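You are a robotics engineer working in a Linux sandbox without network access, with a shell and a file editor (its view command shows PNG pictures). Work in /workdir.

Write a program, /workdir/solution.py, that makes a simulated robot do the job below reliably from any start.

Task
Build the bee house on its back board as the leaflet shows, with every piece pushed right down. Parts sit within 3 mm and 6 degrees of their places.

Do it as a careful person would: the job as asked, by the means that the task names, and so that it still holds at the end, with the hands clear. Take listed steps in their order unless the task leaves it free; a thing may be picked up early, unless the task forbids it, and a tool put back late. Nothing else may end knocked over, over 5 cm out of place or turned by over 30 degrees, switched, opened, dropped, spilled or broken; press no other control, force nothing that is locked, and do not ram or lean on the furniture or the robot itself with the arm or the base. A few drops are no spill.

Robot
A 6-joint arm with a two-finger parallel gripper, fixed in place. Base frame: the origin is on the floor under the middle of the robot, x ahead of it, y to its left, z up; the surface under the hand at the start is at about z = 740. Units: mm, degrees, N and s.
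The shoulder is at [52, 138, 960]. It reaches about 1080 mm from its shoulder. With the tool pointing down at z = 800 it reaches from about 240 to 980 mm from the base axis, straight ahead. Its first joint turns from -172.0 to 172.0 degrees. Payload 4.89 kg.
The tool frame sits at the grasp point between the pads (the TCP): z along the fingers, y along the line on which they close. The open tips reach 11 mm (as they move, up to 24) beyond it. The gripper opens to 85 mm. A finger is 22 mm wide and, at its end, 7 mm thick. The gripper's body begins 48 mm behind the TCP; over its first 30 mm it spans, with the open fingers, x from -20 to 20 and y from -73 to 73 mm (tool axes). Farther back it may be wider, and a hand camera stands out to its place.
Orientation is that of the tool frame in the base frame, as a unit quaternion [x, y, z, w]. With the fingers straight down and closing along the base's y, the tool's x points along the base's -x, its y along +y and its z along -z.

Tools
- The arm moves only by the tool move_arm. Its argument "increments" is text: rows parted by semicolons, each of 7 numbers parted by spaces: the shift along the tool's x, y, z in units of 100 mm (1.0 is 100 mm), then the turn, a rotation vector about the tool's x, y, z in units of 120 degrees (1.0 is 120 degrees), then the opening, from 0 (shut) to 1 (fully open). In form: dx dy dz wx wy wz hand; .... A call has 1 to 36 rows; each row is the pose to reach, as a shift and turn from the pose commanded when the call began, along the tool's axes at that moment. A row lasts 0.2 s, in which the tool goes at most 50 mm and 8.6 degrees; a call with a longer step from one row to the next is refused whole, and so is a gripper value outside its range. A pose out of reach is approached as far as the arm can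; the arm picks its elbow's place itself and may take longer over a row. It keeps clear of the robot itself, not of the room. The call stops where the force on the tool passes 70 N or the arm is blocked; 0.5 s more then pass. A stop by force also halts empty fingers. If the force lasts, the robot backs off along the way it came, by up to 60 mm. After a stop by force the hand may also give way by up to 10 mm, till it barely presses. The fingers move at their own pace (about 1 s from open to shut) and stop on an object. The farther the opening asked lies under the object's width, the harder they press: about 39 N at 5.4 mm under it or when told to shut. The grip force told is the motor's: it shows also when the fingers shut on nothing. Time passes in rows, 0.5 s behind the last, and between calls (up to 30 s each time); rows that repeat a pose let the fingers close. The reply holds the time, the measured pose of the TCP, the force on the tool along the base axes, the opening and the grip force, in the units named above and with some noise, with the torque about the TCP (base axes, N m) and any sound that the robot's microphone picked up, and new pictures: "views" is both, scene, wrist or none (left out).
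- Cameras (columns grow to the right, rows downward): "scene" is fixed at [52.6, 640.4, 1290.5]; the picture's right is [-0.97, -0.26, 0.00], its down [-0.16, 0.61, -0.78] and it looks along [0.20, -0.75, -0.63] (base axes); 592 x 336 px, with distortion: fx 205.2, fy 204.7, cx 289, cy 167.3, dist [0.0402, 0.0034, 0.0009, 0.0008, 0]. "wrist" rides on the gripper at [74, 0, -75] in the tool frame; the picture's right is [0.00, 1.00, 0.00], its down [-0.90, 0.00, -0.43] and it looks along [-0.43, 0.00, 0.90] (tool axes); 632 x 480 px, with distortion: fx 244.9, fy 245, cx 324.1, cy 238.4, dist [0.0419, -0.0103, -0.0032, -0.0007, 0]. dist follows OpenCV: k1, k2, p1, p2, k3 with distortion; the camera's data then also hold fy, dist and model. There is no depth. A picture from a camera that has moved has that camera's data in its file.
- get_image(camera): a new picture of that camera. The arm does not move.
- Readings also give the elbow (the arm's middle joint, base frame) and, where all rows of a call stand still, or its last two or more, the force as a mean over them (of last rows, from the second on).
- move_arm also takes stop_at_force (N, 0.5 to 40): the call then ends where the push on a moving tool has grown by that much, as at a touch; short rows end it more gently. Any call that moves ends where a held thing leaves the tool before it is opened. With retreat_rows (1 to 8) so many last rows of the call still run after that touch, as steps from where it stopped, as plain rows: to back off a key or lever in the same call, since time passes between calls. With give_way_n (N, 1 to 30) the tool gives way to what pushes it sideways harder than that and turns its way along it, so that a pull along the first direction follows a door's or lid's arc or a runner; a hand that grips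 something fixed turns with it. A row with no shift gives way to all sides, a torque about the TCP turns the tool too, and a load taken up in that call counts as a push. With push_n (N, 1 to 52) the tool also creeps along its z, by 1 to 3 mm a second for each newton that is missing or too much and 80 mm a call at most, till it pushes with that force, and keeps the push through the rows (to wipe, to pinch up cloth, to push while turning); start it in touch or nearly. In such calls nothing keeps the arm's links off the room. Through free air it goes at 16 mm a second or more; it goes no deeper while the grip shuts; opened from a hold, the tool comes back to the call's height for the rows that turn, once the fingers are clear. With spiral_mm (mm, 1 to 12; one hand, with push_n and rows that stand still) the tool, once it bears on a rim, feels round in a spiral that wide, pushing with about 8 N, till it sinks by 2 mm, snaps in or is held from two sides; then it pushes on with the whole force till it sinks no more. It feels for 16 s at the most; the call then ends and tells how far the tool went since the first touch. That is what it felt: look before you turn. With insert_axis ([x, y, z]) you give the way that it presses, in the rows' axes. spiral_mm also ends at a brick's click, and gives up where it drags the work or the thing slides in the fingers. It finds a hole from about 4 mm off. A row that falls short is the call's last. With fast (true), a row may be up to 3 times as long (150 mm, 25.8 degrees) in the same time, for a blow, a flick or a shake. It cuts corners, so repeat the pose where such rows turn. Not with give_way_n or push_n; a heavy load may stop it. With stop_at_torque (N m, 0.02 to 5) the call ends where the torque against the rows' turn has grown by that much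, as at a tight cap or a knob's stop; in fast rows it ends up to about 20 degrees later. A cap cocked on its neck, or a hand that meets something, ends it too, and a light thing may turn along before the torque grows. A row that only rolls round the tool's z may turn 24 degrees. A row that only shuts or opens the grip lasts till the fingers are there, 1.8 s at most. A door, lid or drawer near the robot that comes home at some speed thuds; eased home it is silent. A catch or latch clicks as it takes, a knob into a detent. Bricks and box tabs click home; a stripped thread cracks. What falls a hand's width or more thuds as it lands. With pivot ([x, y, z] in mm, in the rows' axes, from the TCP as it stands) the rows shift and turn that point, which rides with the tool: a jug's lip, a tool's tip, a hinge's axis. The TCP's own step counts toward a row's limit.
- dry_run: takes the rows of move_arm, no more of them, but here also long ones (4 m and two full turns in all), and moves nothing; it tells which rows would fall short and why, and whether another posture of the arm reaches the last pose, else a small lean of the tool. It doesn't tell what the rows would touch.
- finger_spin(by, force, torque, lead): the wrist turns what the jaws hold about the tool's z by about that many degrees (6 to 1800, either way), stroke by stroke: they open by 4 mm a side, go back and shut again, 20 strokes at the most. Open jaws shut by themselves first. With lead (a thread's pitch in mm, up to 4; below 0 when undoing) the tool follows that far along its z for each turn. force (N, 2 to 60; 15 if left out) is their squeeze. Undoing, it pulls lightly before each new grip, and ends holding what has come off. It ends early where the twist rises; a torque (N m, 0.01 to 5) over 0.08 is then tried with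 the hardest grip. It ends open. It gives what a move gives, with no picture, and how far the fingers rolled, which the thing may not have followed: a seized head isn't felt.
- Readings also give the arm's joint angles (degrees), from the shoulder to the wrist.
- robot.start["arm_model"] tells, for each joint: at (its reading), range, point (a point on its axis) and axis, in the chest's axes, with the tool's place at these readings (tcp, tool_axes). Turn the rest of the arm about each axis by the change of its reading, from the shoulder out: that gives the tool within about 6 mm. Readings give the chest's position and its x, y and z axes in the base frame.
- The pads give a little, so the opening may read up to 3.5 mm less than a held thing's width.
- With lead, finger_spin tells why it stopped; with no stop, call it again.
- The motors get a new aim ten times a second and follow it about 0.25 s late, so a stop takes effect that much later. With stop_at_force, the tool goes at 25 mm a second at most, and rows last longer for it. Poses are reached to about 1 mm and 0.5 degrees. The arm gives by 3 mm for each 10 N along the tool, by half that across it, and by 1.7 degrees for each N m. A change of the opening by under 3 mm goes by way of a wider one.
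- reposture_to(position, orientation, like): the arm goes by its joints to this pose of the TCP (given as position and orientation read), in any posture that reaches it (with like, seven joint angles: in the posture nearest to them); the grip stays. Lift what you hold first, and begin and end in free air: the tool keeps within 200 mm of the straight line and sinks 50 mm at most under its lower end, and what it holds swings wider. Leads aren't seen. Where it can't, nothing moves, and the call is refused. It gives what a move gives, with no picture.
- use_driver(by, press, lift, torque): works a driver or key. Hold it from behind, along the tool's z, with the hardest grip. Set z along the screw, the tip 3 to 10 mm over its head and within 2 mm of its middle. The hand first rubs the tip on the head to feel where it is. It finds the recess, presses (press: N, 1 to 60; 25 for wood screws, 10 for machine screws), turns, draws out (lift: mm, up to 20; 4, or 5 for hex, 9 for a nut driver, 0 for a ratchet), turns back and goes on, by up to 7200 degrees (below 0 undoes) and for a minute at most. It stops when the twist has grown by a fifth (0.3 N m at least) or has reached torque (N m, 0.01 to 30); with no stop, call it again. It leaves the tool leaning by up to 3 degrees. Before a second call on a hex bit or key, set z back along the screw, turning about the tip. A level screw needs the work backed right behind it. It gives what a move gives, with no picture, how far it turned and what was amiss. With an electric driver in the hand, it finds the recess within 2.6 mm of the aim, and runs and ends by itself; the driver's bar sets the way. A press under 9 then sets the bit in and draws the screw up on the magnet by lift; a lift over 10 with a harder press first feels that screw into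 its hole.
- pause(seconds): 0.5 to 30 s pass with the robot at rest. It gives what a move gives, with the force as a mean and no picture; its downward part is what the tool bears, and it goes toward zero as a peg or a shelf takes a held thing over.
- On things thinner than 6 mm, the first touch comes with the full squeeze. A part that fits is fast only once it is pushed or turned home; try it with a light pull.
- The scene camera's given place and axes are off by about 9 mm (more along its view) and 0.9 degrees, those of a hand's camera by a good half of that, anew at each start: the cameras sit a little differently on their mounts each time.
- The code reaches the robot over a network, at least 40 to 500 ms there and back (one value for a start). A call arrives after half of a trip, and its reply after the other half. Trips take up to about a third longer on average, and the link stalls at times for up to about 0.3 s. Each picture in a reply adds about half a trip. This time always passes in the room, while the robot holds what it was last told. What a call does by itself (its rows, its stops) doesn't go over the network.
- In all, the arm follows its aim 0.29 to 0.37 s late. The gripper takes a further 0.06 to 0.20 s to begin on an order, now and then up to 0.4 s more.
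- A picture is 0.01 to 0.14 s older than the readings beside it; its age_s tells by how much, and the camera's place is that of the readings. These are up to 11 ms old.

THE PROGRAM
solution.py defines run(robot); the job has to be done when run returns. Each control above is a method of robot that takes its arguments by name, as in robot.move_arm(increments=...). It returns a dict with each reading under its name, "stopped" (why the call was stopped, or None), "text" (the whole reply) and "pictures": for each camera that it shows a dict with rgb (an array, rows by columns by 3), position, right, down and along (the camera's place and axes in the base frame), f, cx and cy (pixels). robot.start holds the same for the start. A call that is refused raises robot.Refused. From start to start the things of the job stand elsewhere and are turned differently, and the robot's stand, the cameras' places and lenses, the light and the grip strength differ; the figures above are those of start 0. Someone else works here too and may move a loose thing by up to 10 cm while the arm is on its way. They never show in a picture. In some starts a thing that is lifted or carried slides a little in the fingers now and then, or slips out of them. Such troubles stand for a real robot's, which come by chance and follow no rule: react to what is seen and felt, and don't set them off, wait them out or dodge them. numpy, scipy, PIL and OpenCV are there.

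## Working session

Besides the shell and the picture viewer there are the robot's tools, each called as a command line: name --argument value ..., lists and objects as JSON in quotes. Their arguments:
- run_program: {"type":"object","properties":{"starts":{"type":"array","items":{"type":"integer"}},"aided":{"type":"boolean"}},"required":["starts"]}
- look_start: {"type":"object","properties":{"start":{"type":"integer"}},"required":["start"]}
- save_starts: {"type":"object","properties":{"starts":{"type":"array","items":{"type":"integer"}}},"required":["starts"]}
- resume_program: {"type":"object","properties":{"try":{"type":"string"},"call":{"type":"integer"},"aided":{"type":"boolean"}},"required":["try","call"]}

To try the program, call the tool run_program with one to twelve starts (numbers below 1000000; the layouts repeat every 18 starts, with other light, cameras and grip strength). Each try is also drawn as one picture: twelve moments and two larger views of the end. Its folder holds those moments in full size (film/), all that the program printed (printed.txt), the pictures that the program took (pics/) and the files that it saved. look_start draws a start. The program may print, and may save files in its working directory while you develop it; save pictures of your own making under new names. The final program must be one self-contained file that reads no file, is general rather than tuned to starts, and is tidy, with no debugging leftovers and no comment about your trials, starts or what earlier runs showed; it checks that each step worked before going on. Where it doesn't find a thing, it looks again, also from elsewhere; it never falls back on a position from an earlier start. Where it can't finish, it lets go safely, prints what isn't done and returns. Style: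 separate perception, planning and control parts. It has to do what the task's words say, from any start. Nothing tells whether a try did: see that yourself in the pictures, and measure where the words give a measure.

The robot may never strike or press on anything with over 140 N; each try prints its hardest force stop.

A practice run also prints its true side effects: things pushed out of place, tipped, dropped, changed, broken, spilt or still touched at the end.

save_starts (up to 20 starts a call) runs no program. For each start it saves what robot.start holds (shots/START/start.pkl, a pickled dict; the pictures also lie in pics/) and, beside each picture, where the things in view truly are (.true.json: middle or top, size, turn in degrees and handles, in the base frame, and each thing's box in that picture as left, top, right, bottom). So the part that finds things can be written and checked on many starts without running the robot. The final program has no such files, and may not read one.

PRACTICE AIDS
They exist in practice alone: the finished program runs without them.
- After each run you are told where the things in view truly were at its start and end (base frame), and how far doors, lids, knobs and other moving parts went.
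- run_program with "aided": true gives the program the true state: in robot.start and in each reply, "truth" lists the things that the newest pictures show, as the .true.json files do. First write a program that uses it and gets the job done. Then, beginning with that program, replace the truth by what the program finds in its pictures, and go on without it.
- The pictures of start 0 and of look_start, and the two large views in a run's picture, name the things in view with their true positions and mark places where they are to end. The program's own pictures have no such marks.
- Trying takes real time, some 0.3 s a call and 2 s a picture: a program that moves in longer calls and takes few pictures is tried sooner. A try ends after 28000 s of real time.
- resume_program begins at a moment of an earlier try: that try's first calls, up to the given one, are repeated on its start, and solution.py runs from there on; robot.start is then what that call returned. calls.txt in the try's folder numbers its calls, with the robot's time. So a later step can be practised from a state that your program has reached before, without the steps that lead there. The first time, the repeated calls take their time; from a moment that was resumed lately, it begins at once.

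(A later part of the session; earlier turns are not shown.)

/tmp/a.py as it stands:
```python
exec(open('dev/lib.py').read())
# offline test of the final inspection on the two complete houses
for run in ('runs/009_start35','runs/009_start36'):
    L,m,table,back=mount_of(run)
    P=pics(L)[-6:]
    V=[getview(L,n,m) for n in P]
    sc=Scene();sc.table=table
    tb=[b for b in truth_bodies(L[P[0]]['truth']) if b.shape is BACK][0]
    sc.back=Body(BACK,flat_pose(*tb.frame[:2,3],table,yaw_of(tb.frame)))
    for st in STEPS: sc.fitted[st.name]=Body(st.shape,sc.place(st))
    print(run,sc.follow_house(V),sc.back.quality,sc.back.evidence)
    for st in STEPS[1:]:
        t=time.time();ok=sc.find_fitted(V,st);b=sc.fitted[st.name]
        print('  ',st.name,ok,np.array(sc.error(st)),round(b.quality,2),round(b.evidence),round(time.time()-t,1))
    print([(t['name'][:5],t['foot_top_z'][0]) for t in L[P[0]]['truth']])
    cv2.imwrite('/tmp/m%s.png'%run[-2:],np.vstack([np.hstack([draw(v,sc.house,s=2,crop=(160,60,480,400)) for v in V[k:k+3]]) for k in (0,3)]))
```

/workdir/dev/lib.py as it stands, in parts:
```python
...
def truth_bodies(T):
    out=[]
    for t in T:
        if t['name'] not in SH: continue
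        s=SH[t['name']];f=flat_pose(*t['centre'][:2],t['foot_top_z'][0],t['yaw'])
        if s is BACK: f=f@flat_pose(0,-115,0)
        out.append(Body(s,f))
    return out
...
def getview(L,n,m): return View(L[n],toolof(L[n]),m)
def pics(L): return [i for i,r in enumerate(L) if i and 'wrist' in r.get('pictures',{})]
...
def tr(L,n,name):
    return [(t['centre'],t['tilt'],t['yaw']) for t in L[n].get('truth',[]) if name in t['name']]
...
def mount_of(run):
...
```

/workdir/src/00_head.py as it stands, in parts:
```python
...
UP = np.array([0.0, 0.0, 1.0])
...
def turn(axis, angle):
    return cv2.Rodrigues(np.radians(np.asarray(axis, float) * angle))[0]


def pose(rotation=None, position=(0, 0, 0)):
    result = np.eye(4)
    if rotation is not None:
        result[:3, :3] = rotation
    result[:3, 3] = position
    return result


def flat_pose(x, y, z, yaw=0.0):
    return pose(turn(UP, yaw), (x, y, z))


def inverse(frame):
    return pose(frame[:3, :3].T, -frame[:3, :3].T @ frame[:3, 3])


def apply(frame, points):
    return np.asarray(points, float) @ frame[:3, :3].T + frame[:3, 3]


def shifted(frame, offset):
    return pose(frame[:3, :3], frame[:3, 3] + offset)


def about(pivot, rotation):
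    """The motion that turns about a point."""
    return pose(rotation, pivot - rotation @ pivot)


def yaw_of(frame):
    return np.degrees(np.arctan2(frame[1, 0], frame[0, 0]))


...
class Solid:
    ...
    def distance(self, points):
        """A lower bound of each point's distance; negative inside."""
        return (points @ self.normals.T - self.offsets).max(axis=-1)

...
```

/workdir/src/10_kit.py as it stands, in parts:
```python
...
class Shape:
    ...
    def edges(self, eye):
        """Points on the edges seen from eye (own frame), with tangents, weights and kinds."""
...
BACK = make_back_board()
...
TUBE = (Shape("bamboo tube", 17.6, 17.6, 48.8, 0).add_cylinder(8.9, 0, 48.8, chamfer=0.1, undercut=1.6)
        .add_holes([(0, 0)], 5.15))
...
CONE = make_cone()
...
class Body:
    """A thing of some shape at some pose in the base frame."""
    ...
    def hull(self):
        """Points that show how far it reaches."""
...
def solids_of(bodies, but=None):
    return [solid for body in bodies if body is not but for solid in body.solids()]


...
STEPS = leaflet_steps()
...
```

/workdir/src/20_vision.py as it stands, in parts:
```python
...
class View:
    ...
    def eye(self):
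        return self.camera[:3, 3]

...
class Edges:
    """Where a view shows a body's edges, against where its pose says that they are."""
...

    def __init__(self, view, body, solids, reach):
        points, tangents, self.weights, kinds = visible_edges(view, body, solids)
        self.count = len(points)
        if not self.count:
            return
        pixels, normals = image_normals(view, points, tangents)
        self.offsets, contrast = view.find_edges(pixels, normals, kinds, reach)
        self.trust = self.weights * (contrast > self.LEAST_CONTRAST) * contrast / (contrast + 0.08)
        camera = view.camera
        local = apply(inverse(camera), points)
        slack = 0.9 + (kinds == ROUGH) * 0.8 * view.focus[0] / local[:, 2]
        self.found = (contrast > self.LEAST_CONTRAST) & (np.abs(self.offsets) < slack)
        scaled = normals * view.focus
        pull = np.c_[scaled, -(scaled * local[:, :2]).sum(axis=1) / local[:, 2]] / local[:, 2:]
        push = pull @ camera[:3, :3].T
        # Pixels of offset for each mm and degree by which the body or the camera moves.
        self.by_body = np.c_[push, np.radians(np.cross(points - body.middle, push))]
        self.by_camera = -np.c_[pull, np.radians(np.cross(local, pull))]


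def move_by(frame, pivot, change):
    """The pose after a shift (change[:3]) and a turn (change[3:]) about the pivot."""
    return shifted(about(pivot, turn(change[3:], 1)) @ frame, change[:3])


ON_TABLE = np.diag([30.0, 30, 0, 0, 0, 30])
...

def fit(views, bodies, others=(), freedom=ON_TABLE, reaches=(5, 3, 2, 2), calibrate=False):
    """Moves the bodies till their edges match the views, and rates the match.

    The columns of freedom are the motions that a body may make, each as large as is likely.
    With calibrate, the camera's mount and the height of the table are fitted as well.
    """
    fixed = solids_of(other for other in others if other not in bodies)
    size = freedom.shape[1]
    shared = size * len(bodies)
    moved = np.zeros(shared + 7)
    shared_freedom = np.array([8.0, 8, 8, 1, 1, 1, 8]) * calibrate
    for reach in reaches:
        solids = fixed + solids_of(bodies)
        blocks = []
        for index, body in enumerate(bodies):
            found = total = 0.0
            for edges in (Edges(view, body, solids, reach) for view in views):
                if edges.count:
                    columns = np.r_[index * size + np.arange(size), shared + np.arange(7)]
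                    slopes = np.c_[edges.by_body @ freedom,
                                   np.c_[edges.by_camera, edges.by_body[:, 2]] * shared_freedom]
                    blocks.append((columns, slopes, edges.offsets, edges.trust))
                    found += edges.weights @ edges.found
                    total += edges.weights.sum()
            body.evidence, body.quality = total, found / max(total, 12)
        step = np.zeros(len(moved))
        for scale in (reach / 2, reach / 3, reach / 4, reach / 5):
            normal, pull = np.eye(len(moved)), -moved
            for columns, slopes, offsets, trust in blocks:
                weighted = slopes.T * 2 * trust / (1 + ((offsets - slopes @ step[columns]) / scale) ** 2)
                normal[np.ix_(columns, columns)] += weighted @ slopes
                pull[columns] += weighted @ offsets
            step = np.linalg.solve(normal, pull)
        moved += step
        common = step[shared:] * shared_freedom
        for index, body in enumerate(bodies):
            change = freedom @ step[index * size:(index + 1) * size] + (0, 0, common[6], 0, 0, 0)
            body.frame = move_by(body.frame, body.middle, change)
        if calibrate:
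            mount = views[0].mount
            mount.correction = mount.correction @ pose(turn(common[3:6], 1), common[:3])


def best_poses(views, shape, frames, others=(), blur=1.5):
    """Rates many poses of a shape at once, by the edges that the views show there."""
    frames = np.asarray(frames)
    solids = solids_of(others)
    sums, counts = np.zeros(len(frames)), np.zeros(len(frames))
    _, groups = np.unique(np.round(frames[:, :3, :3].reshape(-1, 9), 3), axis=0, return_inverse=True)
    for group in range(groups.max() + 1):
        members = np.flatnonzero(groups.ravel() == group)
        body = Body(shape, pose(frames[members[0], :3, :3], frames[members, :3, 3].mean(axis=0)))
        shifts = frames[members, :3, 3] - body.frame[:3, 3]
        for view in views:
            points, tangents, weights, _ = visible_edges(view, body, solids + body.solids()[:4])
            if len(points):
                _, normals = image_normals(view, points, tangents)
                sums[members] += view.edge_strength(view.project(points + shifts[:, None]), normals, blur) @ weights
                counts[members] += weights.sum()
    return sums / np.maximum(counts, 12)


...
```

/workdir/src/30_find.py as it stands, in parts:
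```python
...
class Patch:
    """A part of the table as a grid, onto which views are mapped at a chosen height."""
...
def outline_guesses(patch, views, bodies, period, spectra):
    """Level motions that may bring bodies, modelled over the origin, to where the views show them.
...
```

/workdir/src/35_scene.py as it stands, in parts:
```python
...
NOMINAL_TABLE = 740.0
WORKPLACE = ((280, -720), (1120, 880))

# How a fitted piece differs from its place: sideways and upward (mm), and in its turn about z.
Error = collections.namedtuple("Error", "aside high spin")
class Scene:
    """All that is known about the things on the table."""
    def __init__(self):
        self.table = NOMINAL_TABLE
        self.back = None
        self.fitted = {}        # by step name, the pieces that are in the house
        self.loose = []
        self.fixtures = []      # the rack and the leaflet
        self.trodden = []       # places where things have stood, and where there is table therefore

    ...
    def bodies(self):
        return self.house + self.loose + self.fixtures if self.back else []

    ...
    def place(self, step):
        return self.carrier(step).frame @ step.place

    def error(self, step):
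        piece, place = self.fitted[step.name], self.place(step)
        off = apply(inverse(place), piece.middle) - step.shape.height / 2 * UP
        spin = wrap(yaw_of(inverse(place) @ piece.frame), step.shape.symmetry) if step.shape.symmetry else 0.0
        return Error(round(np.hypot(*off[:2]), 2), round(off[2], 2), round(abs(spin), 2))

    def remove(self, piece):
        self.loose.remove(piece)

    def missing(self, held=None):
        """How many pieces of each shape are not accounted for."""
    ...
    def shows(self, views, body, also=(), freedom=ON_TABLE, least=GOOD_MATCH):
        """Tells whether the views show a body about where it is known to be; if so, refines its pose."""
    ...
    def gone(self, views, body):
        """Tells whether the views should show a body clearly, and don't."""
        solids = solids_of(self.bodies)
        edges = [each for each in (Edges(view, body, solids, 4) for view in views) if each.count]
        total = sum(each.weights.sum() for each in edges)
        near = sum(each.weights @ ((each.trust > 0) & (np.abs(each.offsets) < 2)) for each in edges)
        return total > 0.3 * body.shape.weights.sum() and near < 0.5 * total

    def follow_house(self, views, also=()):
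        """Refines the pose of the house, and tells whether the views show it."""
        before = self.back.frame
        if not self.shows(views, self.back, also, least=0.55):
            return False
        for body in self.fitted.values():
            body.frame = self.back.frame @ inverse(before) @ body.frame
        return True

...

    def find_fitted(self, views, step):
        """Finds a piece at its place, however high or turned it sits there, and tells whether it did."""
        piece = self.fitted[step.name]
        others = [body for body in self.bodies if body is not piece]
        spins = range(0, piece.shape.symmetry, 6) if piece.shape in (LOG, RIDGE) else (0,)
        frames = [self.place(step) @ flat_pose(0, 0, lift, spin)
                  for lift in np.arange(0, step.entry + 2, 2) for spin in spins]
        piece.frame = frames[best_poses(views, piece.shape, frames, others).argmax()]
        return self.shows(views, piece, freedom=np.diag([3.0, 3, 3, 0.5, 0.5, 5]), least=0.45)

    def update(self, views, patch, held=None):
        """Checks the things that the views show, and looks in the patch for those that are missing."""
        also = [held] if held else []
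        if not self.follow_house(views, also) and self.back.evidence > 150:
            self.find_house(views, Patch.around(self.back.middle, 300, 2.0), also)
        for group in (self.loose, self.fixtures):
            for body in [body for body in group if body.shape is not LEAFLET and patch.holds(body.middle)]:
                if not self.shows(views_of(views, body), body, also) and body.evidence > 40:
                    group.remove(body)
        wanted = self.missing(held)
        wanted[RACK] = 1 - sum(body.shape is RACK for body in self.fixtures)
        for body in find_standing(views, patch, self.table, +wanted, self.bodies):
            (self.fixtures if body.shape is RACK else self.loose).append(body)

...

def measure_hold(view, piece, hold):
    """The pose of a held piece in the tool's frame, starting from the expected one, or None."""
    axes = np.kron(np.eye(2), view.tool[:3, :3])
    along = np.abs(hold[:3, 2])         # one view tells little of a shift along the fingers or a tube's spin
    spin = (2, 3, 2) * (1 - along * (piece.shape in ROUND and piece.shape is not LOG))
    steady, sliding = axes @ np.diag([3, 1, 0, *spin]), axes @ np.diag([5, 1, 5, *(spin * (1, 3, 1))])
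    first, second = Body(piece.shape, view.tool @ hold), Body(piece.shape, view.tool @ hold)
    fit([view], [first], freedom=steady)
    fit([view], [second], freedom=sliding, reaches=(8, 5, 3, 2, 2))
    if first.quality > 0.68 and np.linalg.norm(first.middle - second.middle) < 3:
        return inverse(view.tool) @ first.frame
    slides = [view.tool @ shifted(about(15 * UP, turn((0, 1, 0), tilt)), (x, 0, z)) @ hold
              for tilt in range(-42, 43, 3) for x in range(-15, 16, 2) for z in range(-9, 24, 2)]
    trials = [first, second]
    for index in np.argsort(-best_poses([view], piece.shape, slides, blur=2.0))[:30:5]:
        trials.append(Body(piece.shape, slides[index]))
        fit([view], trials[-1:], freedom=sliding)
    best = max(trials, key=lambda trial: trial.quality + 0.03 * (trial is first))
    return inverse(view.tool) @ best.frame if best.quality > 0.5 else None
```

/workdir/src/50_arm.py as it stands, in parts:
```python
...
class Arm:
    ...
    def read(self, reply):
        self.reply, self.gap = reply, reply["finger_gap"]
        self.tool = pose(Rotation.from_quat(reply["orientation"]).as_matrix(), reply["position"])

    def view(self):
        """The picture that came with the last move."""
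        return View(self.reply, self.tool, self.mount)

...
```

```bash
cd /workdir; sed -i 's/crop=(160,60,480,400)/crop=(150,490,60,400)/' /tmp/a.py; cat >> /tmp/a.py <<'E'
    for n in pics(L)[-22:]: print(n,tr(L,n,'ridge'),tr(L,n,'back'),tr(L,n,'roof'))
E
python3 /tmp/a.py | grep -v "bamboo\|^\[(" | cut -c1-220
```

```text
runs/009_start35 True 0.6662198391420913 74.6
   left log True [0.16 0.22 0.18] 0.98 686 0.5
   right log True [0.58 0.26 0.03] 0.99 686 0.5
   pine cone False [0. 2. 0.] 0.33 233 0.1
   shelf True [ 0.6  -0.18  0.49] 0.94 417 0.2
   floor True [ 0.66 -0.03  0.16] 0.96 346 0.3
   left side True [0.88 0.02 0.17] 0.93 368 0.1
   right side True [ 0.68 -0.26  0.47] 0.97 383 0.2
   ridge post True [ 0.64 -0.43  8.16] 0.85 164 0.5
   left roof True [ 0.59 -0.21  0.19] 0.89 440 0.2
   right roof True [ 1.07 -0.21  0.26] 0.97 430 0.2
192 [([673.0, 475.0, 767.0], 0, 0.0)] [([696.0, 306.0, 760.0], 0, -101.0)] [([656.0, 541.0, 767.0], 0, 6.0), ([810.0, 737.0, 767.0], 0, -43.0)]
193 [([673.0, 475.0, 767.0], 0, 0.0)] [([696.0, 306.0, 760.0], 0, -101.0)] [([656.0, 541.0, 767.0], 0, 6.0), ([810.0, 737.0, 767.0], 0, -43.0)]
197 [([797.0, 286.0, 858.0], 0, 34.0)] [([696.0, 306.0, 760.0], 0, -101.0)] [([656.0, 541.0, 767.0], 0, 6.0), ([810.0, 737.0, 767.0], 0, -43.0)]
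200 [([798.0, 286.0, 786.0], 1, 34.0)] [([696.0, 306.0, 760.0], 0, -101.0)] [([656.0, 541.0, 767.0], 0, 6.0), ([810.0, 737.0, 767.0], 0, -43.0)]
201 [([797.0, 286.0, 785.0], 0, 34.0)] [([696.0, 306.0, 760.0], 0, -101.0)] [([656.0, 541.0, 767.0], 0, 6.0), ([810.0, 737.0, 767.0], 0, -43.0)]
202 [([797.0, 286.0, 785.0], 0, 34.0)] [([696.0, 306.0, 760.0], 0, -101.0)] [([656.0, 541.0, 767.0], 0, 6.0), ([810.0, 737.0, 767.0], 0, -43.0)]
206 [([797.0, 286.0, 785.0], 0, 34.0)] [([696.0, 306.0, 760.0], 0, -101.0)] [([756.0, 346.0, 860.0], 0, -56.0), ([810.0, 737.0, 767.0], 0, -43.0)]
209 [([798.0, 286.0, 785.0], 0, 34.0)] [([696.0, 306.0, 760.0], 0, -101.0)] [([757.0, 347.0, 785.0], 0, -57.0), ([810.0, 737.0, 767.0], 0, -43.0)]
210 [([798.0, 286.0, 785.0], 0, 34.0)] [([696.0, 306.0, 760.0], 0, -101.0)] [([757.0, 347.0, 785.0], 0, -57.0), ([810.0, 737.0, 767.0], 0, -43.0)]
211 [([798.0, 286.0, 785.0], 0, 34.0)] [([696.0, 306.0, 760.0], 0, -101.0)] [([757.0, 347.0, 785.0], 0, -57.0), ([810.0, 737.0, 767.0], 0, -43.0)]
216 [([798.0, 286.0, 785.0], 0, 34.0)] [([696.0, 306.0, 760.0], 0, -101.0)] [([757.0, 347.0, 785.0], 0, -57.0), ([650.0, 499.0, 851.0], 1, 0.0)]
218 [([798.0, 286.0, 785.0], 0, 34.0)] [([696.0, 306.0, 760.0], 0, -101.0)] [([757.0, 347.0, 785.0], 0, -57.0), ([650.0, 499.0, 767.0], 0, 0.0)]
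219 [([798.0, 286.0, 785.0], 0, 34.0)] [([696.0, 306.0, 760.0], 0, -101.0)] [([757.0, 347.0, 785.0], 0, -57.0), ([650.0, 499.0, 767.0], 0, 0.0)]
223 [([798.0, 286.0, 785.0], 0, 34.0)] [([696.0, 306.0, 760.0], 0, -101.0)] [([757.0, 347.0, 785.0], 0, -57.0), ([737.0, 246.0, 860.0], 1, 33.0)]
226 [([798.0, 286.0, 785.0], 0, 34.0)] [([696.0, 306.0, 760.0], 0, -101.0)] [([757.0, 347.0, 785.0], 0, -57.0), ([737.0, 245.0, 786.0], 0, 33.0)]
227 [([798.0, 286.0, 785.0], 0, 34.0)] [([696.0, 306.0, 760.0], 0, -101.0)] [([757.0, 347.0, 785.0], 0, -57.0), ([737.0, 245.0, 786.0], 0, 33.0)]
228 [([798.0, 286.0, 785.0], 0, 34.0)] [([696.0, 306.0, 760.0], 0, -101.0)] [([757.0, 347.0, 785.0], 0, -57.0), ([737.0, 245.0, 786.0], 0, 33.0)]
229 [([798.0, 286.0, 785.0], 0, 34.0)] [([696.0, 306.0, 760.0], 0, -101.0)] [([757.0, 347.0, 785.0], 0, -57.0), ([737.0, 245.0, 786.0], 0, 33.0)]
230 [([798.0, 286.0, 785.0], 0, 34.0)] [([696.0, 306.0, 760.0], 0, -101.0)] [([757.0, 347.0, 785.0], 0, -57.0), ([737.0, 245.0, 786.0], 0, 33.0)]
231 [([798.0, 286.0, 785.0], 0, 34.0)] [([696.0, 306.0, 760.0], 0, -101.0)] [([757.0, 347.0, 785.0], 0, -57.0), ([737.0, 245.0, 786.0], 0, 33.0)]
232 [([798.0, 286.0, 785.0], 0, 34.0)] [([696.0, 306.0, 760.0], 0, -101.0)] [([757.0, 347.0, 785.0], 0, -57.0), ([737.0, 245.0, 786.0], 0, 33.0)]
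233 [([798.0, 286.0, 785.0], 0, 34.0)] [([696.0, 306.0, 760.0], 0, -101.0)] [([757.0, 347.0, 785.0], 0, -57.0), ([737.0, 245.0, 786.0], 0, 33.0)]
runs/009_start36 False 0.5302547770700636 62.8
   left log True [0.66 0.92 0.19] 0.97 688 0.4
   right log True [0.9  0.84 0.33] 0.99 688 0.3
   pine cone False [0. 2. 0.] 0.41 233 0.1
   shelf True [1.15 0.35 0.04] 0.89 417 0.2
   floor True [1.07 0.25 0.04] 0.96 370 0.2
   left side True [1.42 0.68 0.07] 0.91 379 0.1
   right side True [1.44 0.3  0.09] 0.96 385 0.1
   ridge post True [0.69 0.19 3.43] 0.82 171 0.3
   left roof True [1.15 0.21 0.34] 0.93 442 0.1
   right roof True [1.07 0.49 0.52] 0.94 429 0.1
262 [([699.0, 400.0, 767.0], 0, 90.0)] [([721.0, 172.0, 760.0], 0, -95.0)] [([840.0, 369.0, 767.0], 0, -2.0), ([841.0, 574.0, 767.0], 0, -111.0)]
263 [([699.0, 400.0, 767.0], 0, 90.0)] [([721.0, 172.0, 760.0], 0, -95.0)] [([840.0, 369.0, 767.0], 0, -2.0), ([841.0, 574.0, 767.0], 0, -111.0)]
267 [([824.0, 162.0, 859.0], 0, 130.0)] [([721.0, 172.0, 760.0], 0, -95.0)] [([840.0, 369.0, 767.0], 0, -2.0), ([841.0, 574.0, 767.0], 0, -111.0)]
270 [([824.0, 163.0, 786.0], 1, 130.0)] [([721.0, 172.0, 760.0], 0, -95.0)] [([840.0, 369.0, 767.0], 0, -2.0), ([841.0, 574.0, 767.0], 0, -111.0)]
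271 [([824.0, 163.0, 785.0], 0, 130.0)] [([721.0, 172.0, 760.0], 0, -95.0)] [([840.0, 369.0, 767.0], 0, -2.0), ([841.0, 574.0, 767.0], 0, -111.0)]
272 [([824.0, 163.0, 785.0], 0, 130.0)] [([721.0, 172.0, 760.0], 0, -95.0)] [([840.0, 369.0, 767.0], 0, -2.0), ([841.0, 574.0, 767.0], 0, -111.0)]
276 [([824.0, 163.0, 785.0], 0, 130.0)] [([721.0, 172.0, 760.0], 0, -95.0)] [([776.0, 221.0, 861.0], 0, -50.0), ([841.0, 574.0, 767.0], 0, -111.0)]
279 [([824.0, 163.0, 785.0], 0, 130.0)] [([721.0, 172.0, 760.0], 0, -95.0)] [([777.0, 220.0, 786.0], 0, -50.0), ([841.0, 574.0, 767.0], 0, -111.0)]
280 [([824.0, 163.0, 785.0], 0, 130.0)] [([721.0, 172.0, 760.0], 0, -95.0)] [([777.0, 220.0, 785.0], 0, -50.0), ([841.0, 574.0, 767.0], 0, -111.0)]
281 [([824.0, 163.0, 785.0], 0, 130.0)] [([721.0, 172.0, 760.0], 0, -95.0)] [([777.0, 220.0, 785.0], 0, -50.0), ([841.0, 574.0, 767.0], 0, -111.0)]
286 [([824.0, 163.0, 785.0], 0, 130.0)] [([721.0, 172.0, 760.0], 0, -95.0)] [([777.0, 220.0, 785.0], 0, -50.0), ([699.0, 424.0, 860.0], 1, 180.0)]
288 [([824.0, 163.0, 785.0], 0, 130.0)] [([721.0, 172.0, 760.0], 0, -95.0)] [([777.0, 220.0, 785.0], 0, -50.0), ([700.0, 424.0, 767.0], 0, 180.0)]
289 [([824.0, 163.0, 785.0], 0, 130.0)] [([721.0, 172.0, 760.0], 0, -95.0)] [([777.0, 220.0, 785.0], 0, -50.0), ([700.0, 424.0, 767.0], 0, 180.0)]
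293 [([824.0, 163.0, 785.0], 0, 130.0)] [([721.0, 172.0, 760.0], 0, -95.0)] [([777.0, 220.0, 785.0], 0, -50.0), ([769.0, 116.0, 859.0], 0, -140.0)]
296 [([824.0, 163.0, 785.0], 0, 131.0)] [([721.0, 172.0, 760.0], 0, -95.0)] [([777.0, 220.0, 785.0], 0, -50.0), ([768.0, 116.0, 786.0], 0, -140.0)]
297 [([824.0, 163.0, 785.0], 0, 131.0)] [([721.0, 172.0, 760.0], 0, -95.0)] [([777.0, 220.0, 785.0], 0, -50.0), ([768.0, 116.0, 786.0], 0, -139.0)]
298 [([824.0, 163.0, 785.0], 0, 131.0)] [([721.0, 172.0, 760.0], 0, -95.0)] [([777.0, 220.0, 785.0], 0, -50.0), ([768.0, 116.0, 786.0], 0, -139.0)]
299 [([824.0, 163.0, 785.0], 0, 131.0)] [([721.0, 172.0, 760.0], 0, -95.0)] [([777.0, 220.0, 785.0], 0, -50.0), ([768.0, 116.0, 786.0], 0, -139.0)]
300 [([824.0, 163.0, 785.0], 0, 131.0)] [([721.0, 172.0, 760.0], 0, -95.0)] [([777.0, 220.0, 785.0], 0, -50.0), ([768.0, 116.0, 786.0], 0, -139.0)]
301 [([824.0, 163.0, 785.0], 0, 131.0)] [([721.0, 172.0, 760.0], 0, -95.0)] [([777.0, 220.0, 785.0], 0, -50.0), ([768.0, 116.0, 786.0], 0, -139.0)]
302 [([824.0, 163.0, 785.0], 0, 131.0)] [([721.0, 172.0, 760.0], 0, -95.0)] [([777.0, 220.0, 785.0], 0, -50.0), ([768.0, 116.0, 786.0], 0, -139.0)]
303 [([824.0, 163.0, 785.0], 0, 131.0)] [([721.0, 172.0, 760.0], 0, -95.0)] [([777.0, 220.0, 785.0], 0, -50.0), ([768.0, 116.0, 786.0], 0, -139.0)]
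```

View /tmp/m35.png

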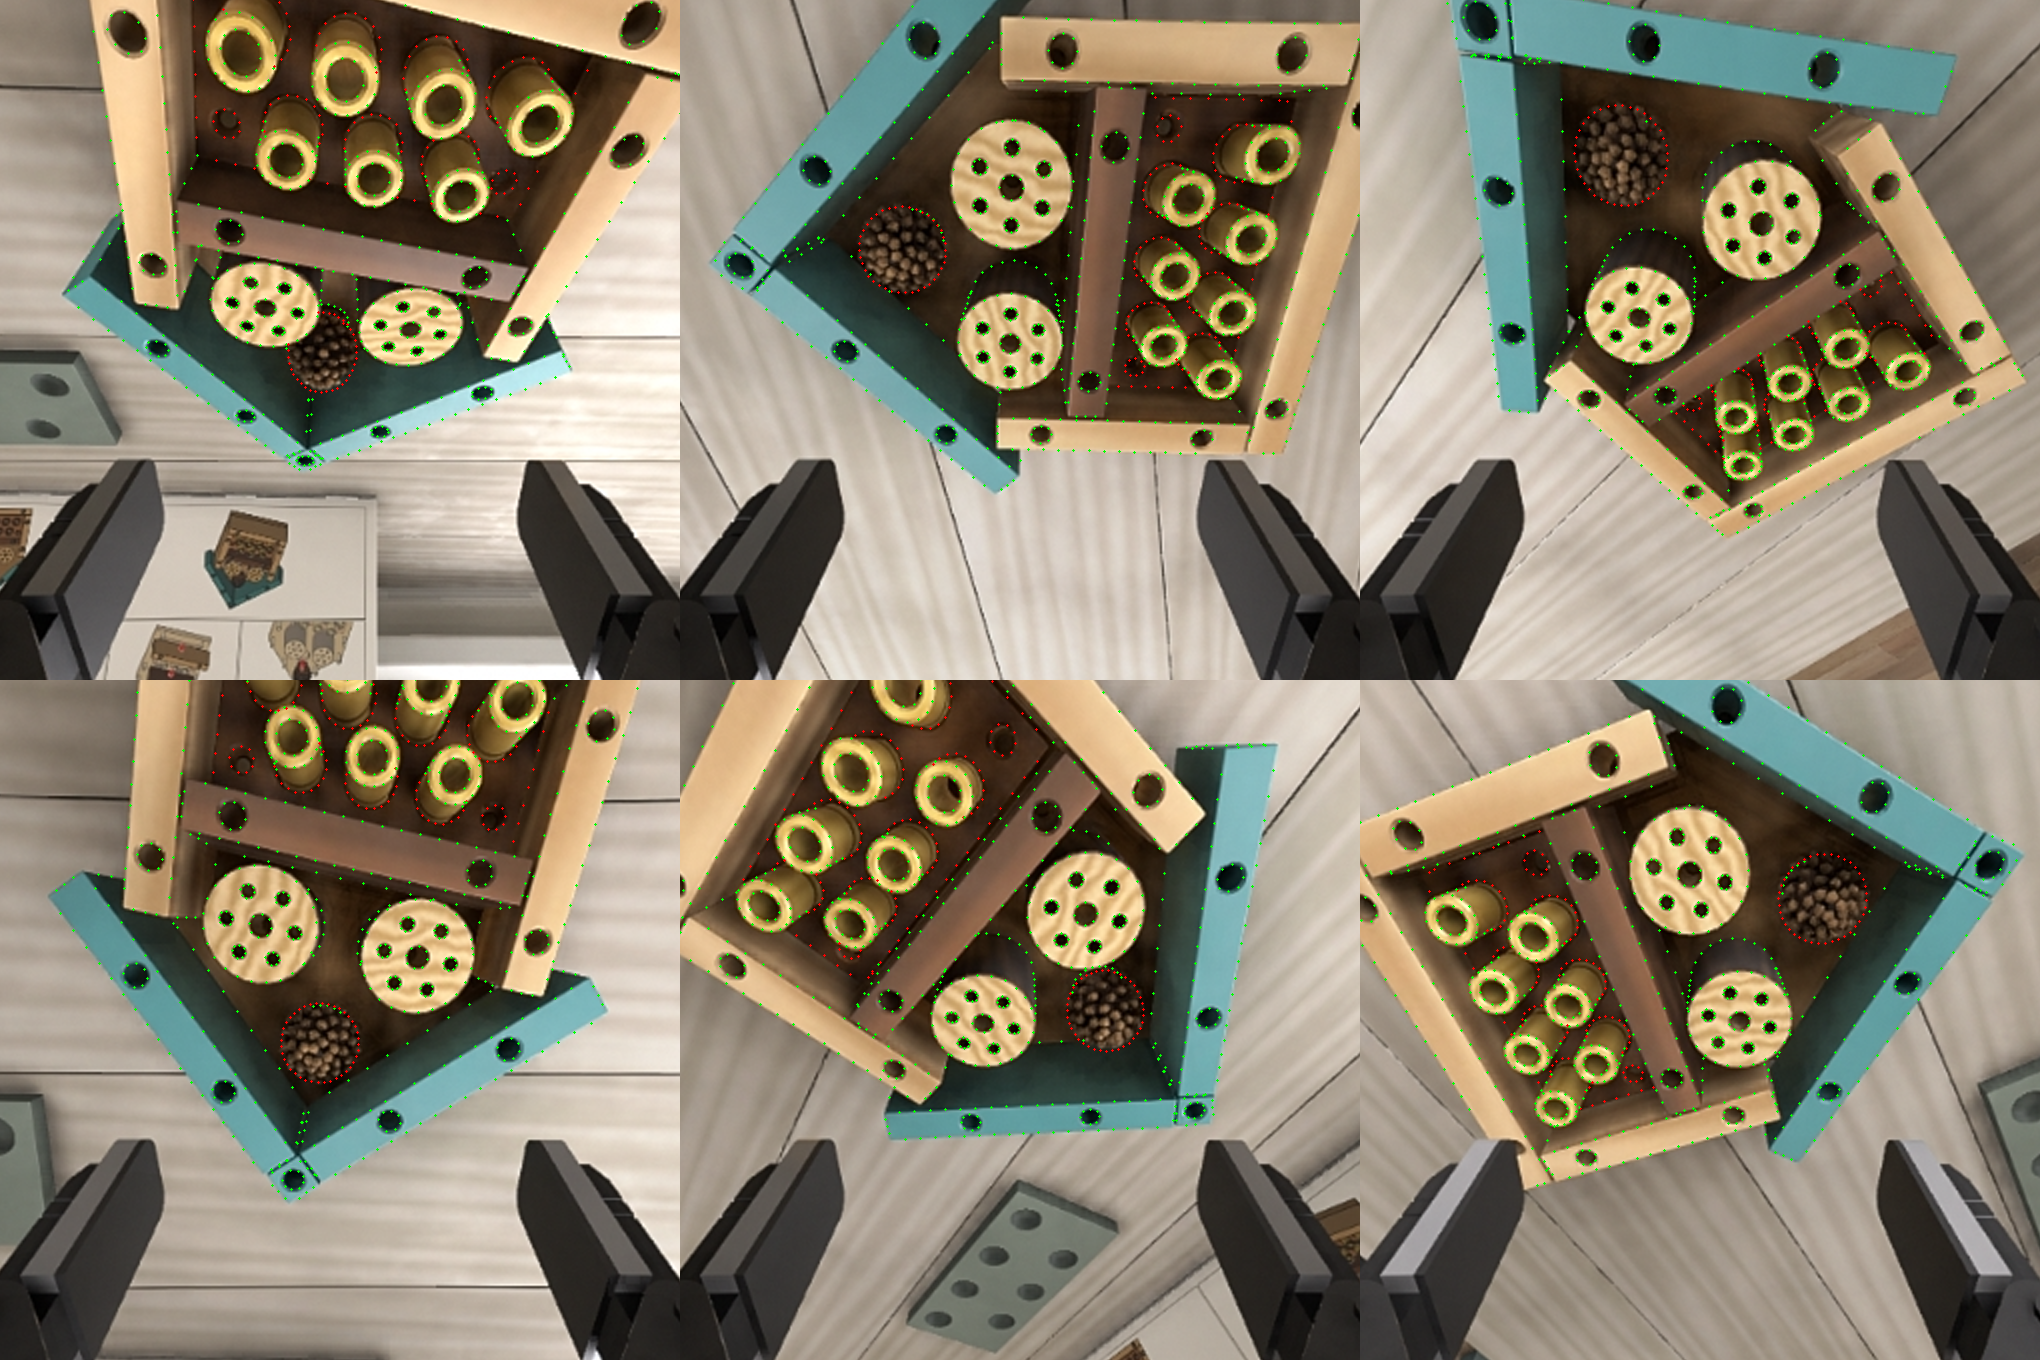

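```bash
cd /workdir; grep -h -B3 -A1 "spiral_mm" runs/00{8,9}_*/trace.txt | cut -c1-420 | sed 's/.insert_axis.*\]} p/} p/'
```

```text
92 t=184.2 move n=1 {} p=[520.5, 326.5, 845.2] F=[-0.1, 0.6, -0.4] gap=17.1 g=24.3  
93 t=185.8 move n=12 {'stop_at_force': 6} p=[520.2, 326.7, 838.7] F=[-0.3, -0.1, 0.1] gap=17.1 g=23.8 stopped in row 5: the force on the tool changed by as much as was asked; the commanded pose now lies on the row's line, as far along as the tool got stopped in row 5: the force on the tool changed by as much as was asked; the commanded pose now lies on the row's line, as far along as the tool got
   # down1 [-0.16 -0.46 25.26]
94 t=204.6 move n=3 {'push_n': 20, 'spiral_mm': 4} p=[520.4, 327.5, 817.5] F=[-2.6, -0.7, 9.7] gap=17.1 g=23.8  the tool went since the first touch: [0.0, 0.5, -1.4]
   # spiral [0.04 0.34 4.06]
--
204 t=375.9 move n=1 {} p=[523.2, 271.2, 844.6] F=[-0.6, 0.2, -0.2] gap=17.1 g=23.8  
205 t=377.4 move n=12 {'stop_at_force': 6} p=[523.5, 271.1, 839.5] F=[0.4, -1.5, 0.9] gap=17.1 g=23.6 stopped in row 4: the force on the tool changed by as much as was asked; the commanded pose now lies on the row's line, as far along as the tool got stopped in row 4: the force on the tool changed by as much as was asked; the commanded pose now lies on the row's line, as far along as the tool got
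   # down1 [ 0.46 -0.07 26.06]
206 t=382.1 move n=3 {'push_n': 20, 'spiral_mm': 4} p=[523.8, 272.3, 810.2] F=[0.0, -0.8, 1.3] gap=17.1 g=24.2 stopped in row 3: it sank and bears again, or is held from two sides; the commanded pose is now the measured one the tool went since the first touch: [0.5, 0.8, -29.3] | stopped in row 3: it sank and bears again, or is held from two sides; the commanded pose is now the measured one
   # spiral [ 0.76  1.13 -3.24]
--
409 t=696.1 move n=1 {} p=[553.9, 356.5, 838.6] F=[0.0, 0.8, -0.3] gap=15.7 g=23.5  
410 t=697.5 move n=10 {'stop_at_force': 6} p=[553.9, 356.4, 835.7] F=[-0.4, -1.7, -0.2] gap=15.7 g=23.9 stopped in row 3: the force on the tool changed by as much as was asked; the commanded pose now lies on the row's line, as far along as the tool got stopped in row 3: the force on the tool changed by as much as was asked; the commanded pose now lies on the row's line, as far along as the tool got
   # down1 [ 0.75  0.46 22.2 ]
411 t=702.4 move n=3 {'push_n': 20, 'spiral_mm': 4} p=[554.9, 354.9, 810.5] F=[-0.4, 0.8, 1.2] gap=15.7 g=23.9 stopped in row 3: it sank and bears again, or is held from two sides; the commanded pose is now the measured one the tool went since the first touch: [1.3, -1.8, -24.9] | stopped in row 3: it sank and bears again, or is held from two sides; the commanded pose is now the measured one
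   # spiral [ 1.75 -1.04 -3.  ]
--
440 t=746.3 move n=1 {} p=[555.2, 213.3, 838.7] F=[-0.2, -0.1, -0.5] gap=16.1 g=23.8  
441 t=747.9 move n=10 {'stop_at_force': 6} p=[554.7, 213.9, 833.6] F=[-0.5, 0.1, -0.8] gap=16.1 g=23.5 stopped in row 5: the force on the tool changed by as much as was asked; the commanded pose now lies on the row's line, as far along as the tool got stopped in row 5: the force on the tool changed by as much as was asked; the commanded pose now lies on the row's line, as far along as the tool got
   # down1 [ 0.22  0.44 20.1 ]
442 t=767.7 move n=3 {'push_n': 20, 'spiral_mm': 4} p=[554.6, 214.4, 811.4] F=[0.0, 3.1, 7.1] gap=16.1 g=23.2  the tool went since the first touch: [0.3, 0.2, -1.9]
   # spiral [ 0.12  0.94 -2.1 ]
--
354 t=620.4 move n=1 {} p=[595.0, 313.9, 869.3] F=[0.4, 0.4, -0.6] gap=16.1 g=38.4  
355 t=621.9 move n=17 {'stop_at_force': 6} p=[595.4, 313.9, 867.6] F=[-0.1, 0.1, -0.4] gap=16.1 g=38.3 stopped in row 4: the force on the tool changed by as much as was asked; the commanded pose now lies on the row's line, as far along as the tool got stopped in row 4: the force on the tool changed by as much as was asked; the commanded pose now lies on the row's line, as far along as the tool got
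   # down1 [ 1.2   0.31 45.57]
356 t=627.8 move n=3 {'push_n': 20, 'spiral_mm': 4} p=[597.5, 320.2, 831.3] F=[-0.4, 0.8, 0.4] gap=16.1 g=38.7 stopped in row 3: it sank and bears again, or is held from two sides; the commanded pose is now the measured one the tool went since the first touch: [1.9, 6.0, -33.8] | stopped in row 3: it sank and bears again, or is held from two sides; the commanded pose is now the measured one
   # spiral [3.3  6.61 9.27]
--
442 t=762.0 move n=1 {} p=[571.1, 235.0, 866.4] F=[-0.6, -0.3, -0.7] gap=16.1 g=39.1  
443 t=763.5 move n=19 {'stop_at_force': 6} p=[572.0, 234.9, 865.9] F=[0.1, -0.2, 0.9] gap=16.1 g=38.3 stopped in row 4: the force on the tool changed by as much as was asked; the commanded pose now lies on the row's line, as far along as the tool got stopped in row 4: the force on the tool changed by as much as was asked; the commanded pose now lies on the row's line, as far along as the tool got
   # down1 [ 1.4  -1.9  52.87]
444 t=780.9 move n=3 {'push_n': 20, 'spiral_mm': 4} p=[570.4, 236.1, 864.7] F=[-3.0, -2.5, 9.5] gap=16.1 g=39.1  the tool went since the first touch: [-1.6, 1.4, -1.3]
   # spiral [-0.2  -0.7  51.67]
--
   # lower C [ 0.54 -0.09 20.1 ]
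   # house [-0.12  0.1   0.  ] 0.03 0.80 78.70
   # block [-0.03 -0.04  0.  ] 0.90
46 t=189.0 move n=3 {'push_n': 11.0, 'spiral_mm': 4, } p=[647.0, 221.6, 814.2] F=[-0.1, 0.3, 1.1] gap=17.9 g=29.0 stopped in row 3: it sank and bears again, or is held from two sides;  the tool went since the first touch: [0.1, 0.3, -20.2]
   # spiral [ 0.54  0.11 -0.4 ]
--
   # lower C [ 0.09 -0.06 19.81]
   # house [-0.11 -0.02  0.  ] -0.02 0.89 148.80
   # block [-0.02  0.45  0.  ] 0.60
77 t=276.1 move n=3 {'push_n': 11.0, 'spiral_mm': 4, } p=[565.2, 315.3, 812.2] F=[0.7, 0.7, 8.5] gap=17.5 g=22.6  the tool went since the first touch: [-0.4, 0.2, -1.9]
   # spiral [-0.61 -0.06 -2.19]
--
28 t=111.9 move n=9 {'stop_at_force': 9.0} p=[727.3, 277.8, 804.0] F=[-0.2, 0.2, -0.7] gap=57.8 g=20.7 stopped in row 5: the force on the tool changed by as much as was aske 
   # lower C [-0.77  0.41 19.  ]
   # house [0.7  0.04 0.  ] -0.05 0.66 125.80
29 t=115.5 move n=3 {'push_n': 11.0, 'spiral_mm': 4, } p=[727.8, 278.5, 782.8] F=[-0.2, 0.1, 1.0] gap=57.8 g=21.0 stopped in row 3: it sank and bears again, or is held from two sides;  the tool went since the first touch: [0.0, 0.8, -21.0]
   # spiral [-0.27  1.11 -2.2 ]
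--
   # lower C [ 0.97 -0.65 19.48]
   # house [ 0.12 -0.36  0.  ] -0.02 0.89 142.50
   # block [-0.18  0.11  0.  ] 0.65
66 t=236.5 move n=3 {'push_n': 11.0, 'spiral_mm': 4, } p=[740.3, 280.3, 810.1] F=[-1.9, -3.6, 7.4] gap=17.2 g=20.6  the tool went since the first touch: [-0.8, 0.5, -4.5]
   # spiral [-0.63  0.65 -4.92]
```

```bash
cd /workdir; python3 - <<'E'
p='src/20_vision.py'; s=open(p).read()
s=s.replace("""    def __init__(self, view, body, solids, reach):
        points, tangents, self.weights, kinds""","""    def __init__(self, view, body, solids, reach, pivot=0.0):
        points, tangents, self.weights, kinds""")
s=s.replace("""        # Pixels of offset for each mm and degree by which the body or the camera moves.
        self.by_body = np.c_[push, np.radians(np.cross(points - body.middle, push))]""","""        # Pixels of offset for each mm and degree by which the body (about the pivot) or the camera moves.
        self.by_body = np.c_[push, np.radians(np.cross(points - pivot, push))]""")
old=s[s.index("def fit(views"):s.index("def best_poses")]
new='''def fit(views, bodies, others=(), freedom=ON_TABLE, reaches=(5, 3, 2, 2), calibrate=False):
    """Moves the bodies, all as one, till their edges match the views, and rates the match.

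    The columns of freedom are the motions that they may make, each as large as is likely.
    With calibrate, the camera's mount and the height of the table are fitted as well.
    Returns the share of their edges that the views show.
    """
    fixed = solids_of(other for other in others if other not in bodies)
    size = freedom.shape[1]
    shared_freedom = np.array([8.0, 8, 8, 1, 1, 1, 8]) * calibrate
    moved = np.zeros(size + 7)
    for reach in reaches:
        solids, pivot, rows = fixed + solids_of(bodies), bodies[0].middle, []
        for body in bodies:
            seen = [edges for edges in (Edges(view, body, solids, reach, pivot) for view in views) if edges.count]
            rows += [np.c_[edges.offsets, edges.trust, edges.by_body @ freedom,
                           np.c_[edges.by_camera, edges.by_body[:, 2]] * shared_freedom] for edges in seen]
            body.evidence = sum(edges.weights.sum() for edges in seen)
            body.quality = sum(edges.weights @ edges.found for edges in seen) / max(body.evidence, 12)
        if not rows:
            break
        rows = np.vstack(rows)
        offsets, trust, slopes = rows[:, 0], rows[:, 1], rows[:, 2:]
        step = np.zeros(len(moved))
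        for scale in (reach / 2, reach / 3, reach / 4, reach / 5):
            weighted = slopes.T * 2 * trust / (1 + ((offsets - slopes @ step) / scale) ** 2)
            step = np.linalg.solve(np.eye(len(moved)) + weighted @ slopes, weighted @ offsets - moved)
        moved += step
        common = step[size:] * shared_freedom
        for body in bodies:
            body.frame = move_by(body.frame, pivot, freedom @ step[:size] + (0, 0, common[6], 0, 0, 0))
        if calibrate:
            mount = views[0].mount
            mount.correction = mount.correction @ pose(turn(common[3:6], 1), common[:3])
    return sum(body.quality * body.evidence for body in bodies) / max(sum(body.evidence for body in bodies), 12)


'''
s=s.replace(old,new)
open(p,'w').write(s)

p='src/35_scene.py'; s=open(p).read()
s=s.replace("return Error(round(np.hypot(*off[:2]), 2), round(off[2], 2), round(abs(spin), 2))","return Error(np.hypot(*off[:2]), off[2], abs(spin))")
s=s.replace("""    def remove(self, piece):
        self.loose.remove(piece)

""","""    def on_house(self, body):
        \"\"\"Tells whether a loose piece rests on the house or leans over it.\"\"\"
        points = apply(inverse(self.back.frame), body.hull()) * (1, 1, 0) + UP
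        return BACK.solids[0].distance(points).min() < 0

""")
old=s[s.index("    def follow_house"):s.index("    def find_fitted")]
new='''    def match_house(self, views, motion, around, reaches=(5, 3, 2, 2)):
        """A copy of the house, moved and then fitted to the views, and how well it matches them."""
        trial = [Body(body.shape, motion @ body.frame) for body in self.house]
        return trial, fit(views, trial, around, reaches=reaches)

    def move_house(self, trial):
        for body, found in zip(self.house, trial):
            body.frame = found.frame

    def follow_house(self, views, also=()):
        """Refines the pose of the house, and tells whether the views show it; None if it is not in them."""
        trial, quality = self.match_house(views, np.eye(4), self.loose + self.fixtures + list(also))
        if sum(body.evidence for body in trial) < 60:
            return None
        if quality > HOUSE_MATCH:
            self.move_house(trial)
        return quality > HOUSE_MATCH

    def find_house(self, views, patch, also=()):
        """Finds the house after it was moved, and tells whether it did."""
        around = [body for body in self.loose if not self.gone(views, body)] + list(also)
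        home = flat_pose(0, -115, self.table) @ inverse(self.back.frame)
        model = [Body(body.shape, home @ body.frame) for body in self.house]
        matches = [self.match_house(views, motion @ home, around, (6, 4, 3, 2))
                   for motion in outline_guesses(patch, views, model, 360, {})[:5]]
        trial, quality = max(matches, key=lambda match: match[1], default=(None, 0))
        if quality > HOUSE_MATCH:
            self.move_house(trial)
        return quality > HOUSE_MATCH

'''
s=s.replace(old,new)
s=s.replace("""        if not self.follow_house(views, also) and self.back.evidence > 150:""","""        if self.follow_house(views, also) is False:""")
s=s.replace("""WORKPLACE = ((280, -720), (1120, 880))
""","""WORKPLACE = ((280, -720), (1120, 880))
HOUSE_MATCH = 0.5
""")
s=s.replace("""    return quality > HOUSE_MATCH""","""    return bool(quality > HOUSE_MATCH)""")
old=s[s.index("def measure_hold"):]
new='''def measure_hold(view, piece, hold):
    """The pose of a held piece in the tool's frame, starting from the expected one, or None."""
    shape, axes = piece.shape, np.kron(np.eye(2), view.tool[:3, :3])
    spin = np.array([1, 1.5, 1]) * {CONE: 0, TUBE: 1 - np.abs(hold[:3, 2])}.get(shape, 1)
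    steady = Body(shape, view.tool @ hold)
    fit([view], [steady], freedom=axes @ np.diag([3, 1, 0, *spin]))
    best = steady
    if shape is not CONE and steady.quality < 0.8:
        slides = [view.tool @ shifted(about(15 * UP, turn((0, 1, 0), tilt)), (x, 0, z)) @ hold
                  for tilt in range(-30, 31, 3) for x in range(-8, 9, 2) for z in range(-6, 17, 2)]
        for index in np.argsort(-best_poses([view], shape, slides, blur=2.0))[:30:5]:
            trial = Body(shape, slides[index])
            fit([view], [trial], freedom=axes @ np.diag([3, 1, 2, *(2 * spin)]))
            if trial.quality > max(best.quality, steady.quality + 0.15):
                best = trial
    piece.quality = best.quality
    return inverse(view.tool) @ best.frame if best.quality > 0.45 else None
'''
s=s.replace(old,new)
open(p,'w').write(s)
E
cat > /tmp/a.py <<'E'
exec(open('dev/lib.py').read())
for run in ('runs/009_start35','runs/009_start36'):
    L,m,table,back=mount_of(run)
    P=pics(L)[-6:]
    V=[getview(L,n,m) for n in P]
    sc=Scene();sc.table=table
    tb=[b for b in truth_bodies(L[P[0]]['truth']) if b.shape is BACK][0]
    sc.back=Body(BACK,flat_pose(*tb.frame[:2,3],table,yaw_of(tb.frame)))
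    for st in STEPS: sc.fitted[st.name]=Body(st.shape,sc.place(st))
    for v in V:
        t=time.time();trial,q=sc.match_house([v],np.eye(4),[]);print(round(q,2),(trial[0].frame-sc.back.frame)[:2,3],round(time.time()-t,2))
    print(run,sc.follow_house(V),sc.back.middle,tb.middle)
    f=sc.back.frame
    for b in sc.house: b.frame=about(tb.middle,turn(UP,17))@shifted(b.frame,(60,-70,0))
    print(sc.match_house(V,np.eye(4),[])[1]);t=time.time()
    print(sc.find_house(V,Patch.around(sc.back.middle,300,2.0)),(sc.back.frame-f)[:2,3],time.time()-t)
    for st in STEPS[1:]:
        b=sc.fitted[st.name];ok=sc.shows(V,b,freedom=np.diag([3.0, 3, 3, 0.5, 0.5, 5]), least=0.45)
        if st.shape is not TUBE: print('  ',st.name,ok,np.array(sc.error(st)),round(b.quality,2),round(b.evidence))
E
python3 /tmp/a.py
```

```text
0.73 [0.15 0.82] 0.51
0.75 [0.32 0.44] 0.55
0.8 [0.16 0.41] 0.51
0.73 [0.22 0.78] 0.52
0.73 [0.29 0.64] 0.37
0.74 [0.31 0.47] 0.37
runs/009_start35 True [696.2  306.26 748.86] [696. 306. 749.]
0.1625549118227542
True [0. 0.] 13.714995861053467
   left log True [0.15 0.22 0.07] 0.98 686
   right log True [0.24 0.26 0.28] 0.99 686
   pine cone False [0. 0. 0.] 0.38 232
   shelf True [ 0.28 -0.18  0.75] 0.94 416
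   floor True [ 0.18 -0.03  0.41] 0.96 346
   left side True [1.02 0.04 0.09] 0.92 368
   right side True [ 0.47 -0.26  0.22] 0.96 382
   ridge post True [ 0.21 -0.21  3.63] 0.85 168
   left roof True [ 0.52 -0.21  0.44] 0.89 442
   right roof True [ 0.6  -0.21  0.5 ] 0.98 431
0.74 [1.02 0.54] 0.37
0.76 [0.53 0.29] 0.38
0.8 [0.54 0.18] 0.37
0.76 [1.09 0.13] 0.36
0.74 [1.14 0.01] 0.35
0.75 [ 0.78 -0.15] 0.35
runs/009_start36 True [721.9  172.42 749.34] [721. 172. 749.]
0.1520940013162753
True [-0.  0.] 12.063008069992065
   left log True [0.41 0.92 0.29] 0.97 687
   right log True [0.24 0.84 0.23] 0.99 687
   pine cone False [ 0. -0.  0.] 0.4 235
   shelf True [0.54 0.34 0.15] 0.9 417
   floor True [0.24 0.25 0.15] 0.96 370
   left side True [0.72 0.68 0.04] 0.91 379
   right side True [0.39 0.29 0.01] 0.95 386
   ridge post True [0.28 0.11 0.18] 0.8 168
   left roof True [0.44 0.21 0.44] 0.93 441
   right roof True [0.67 0.51 0.42] 0.93 431
```

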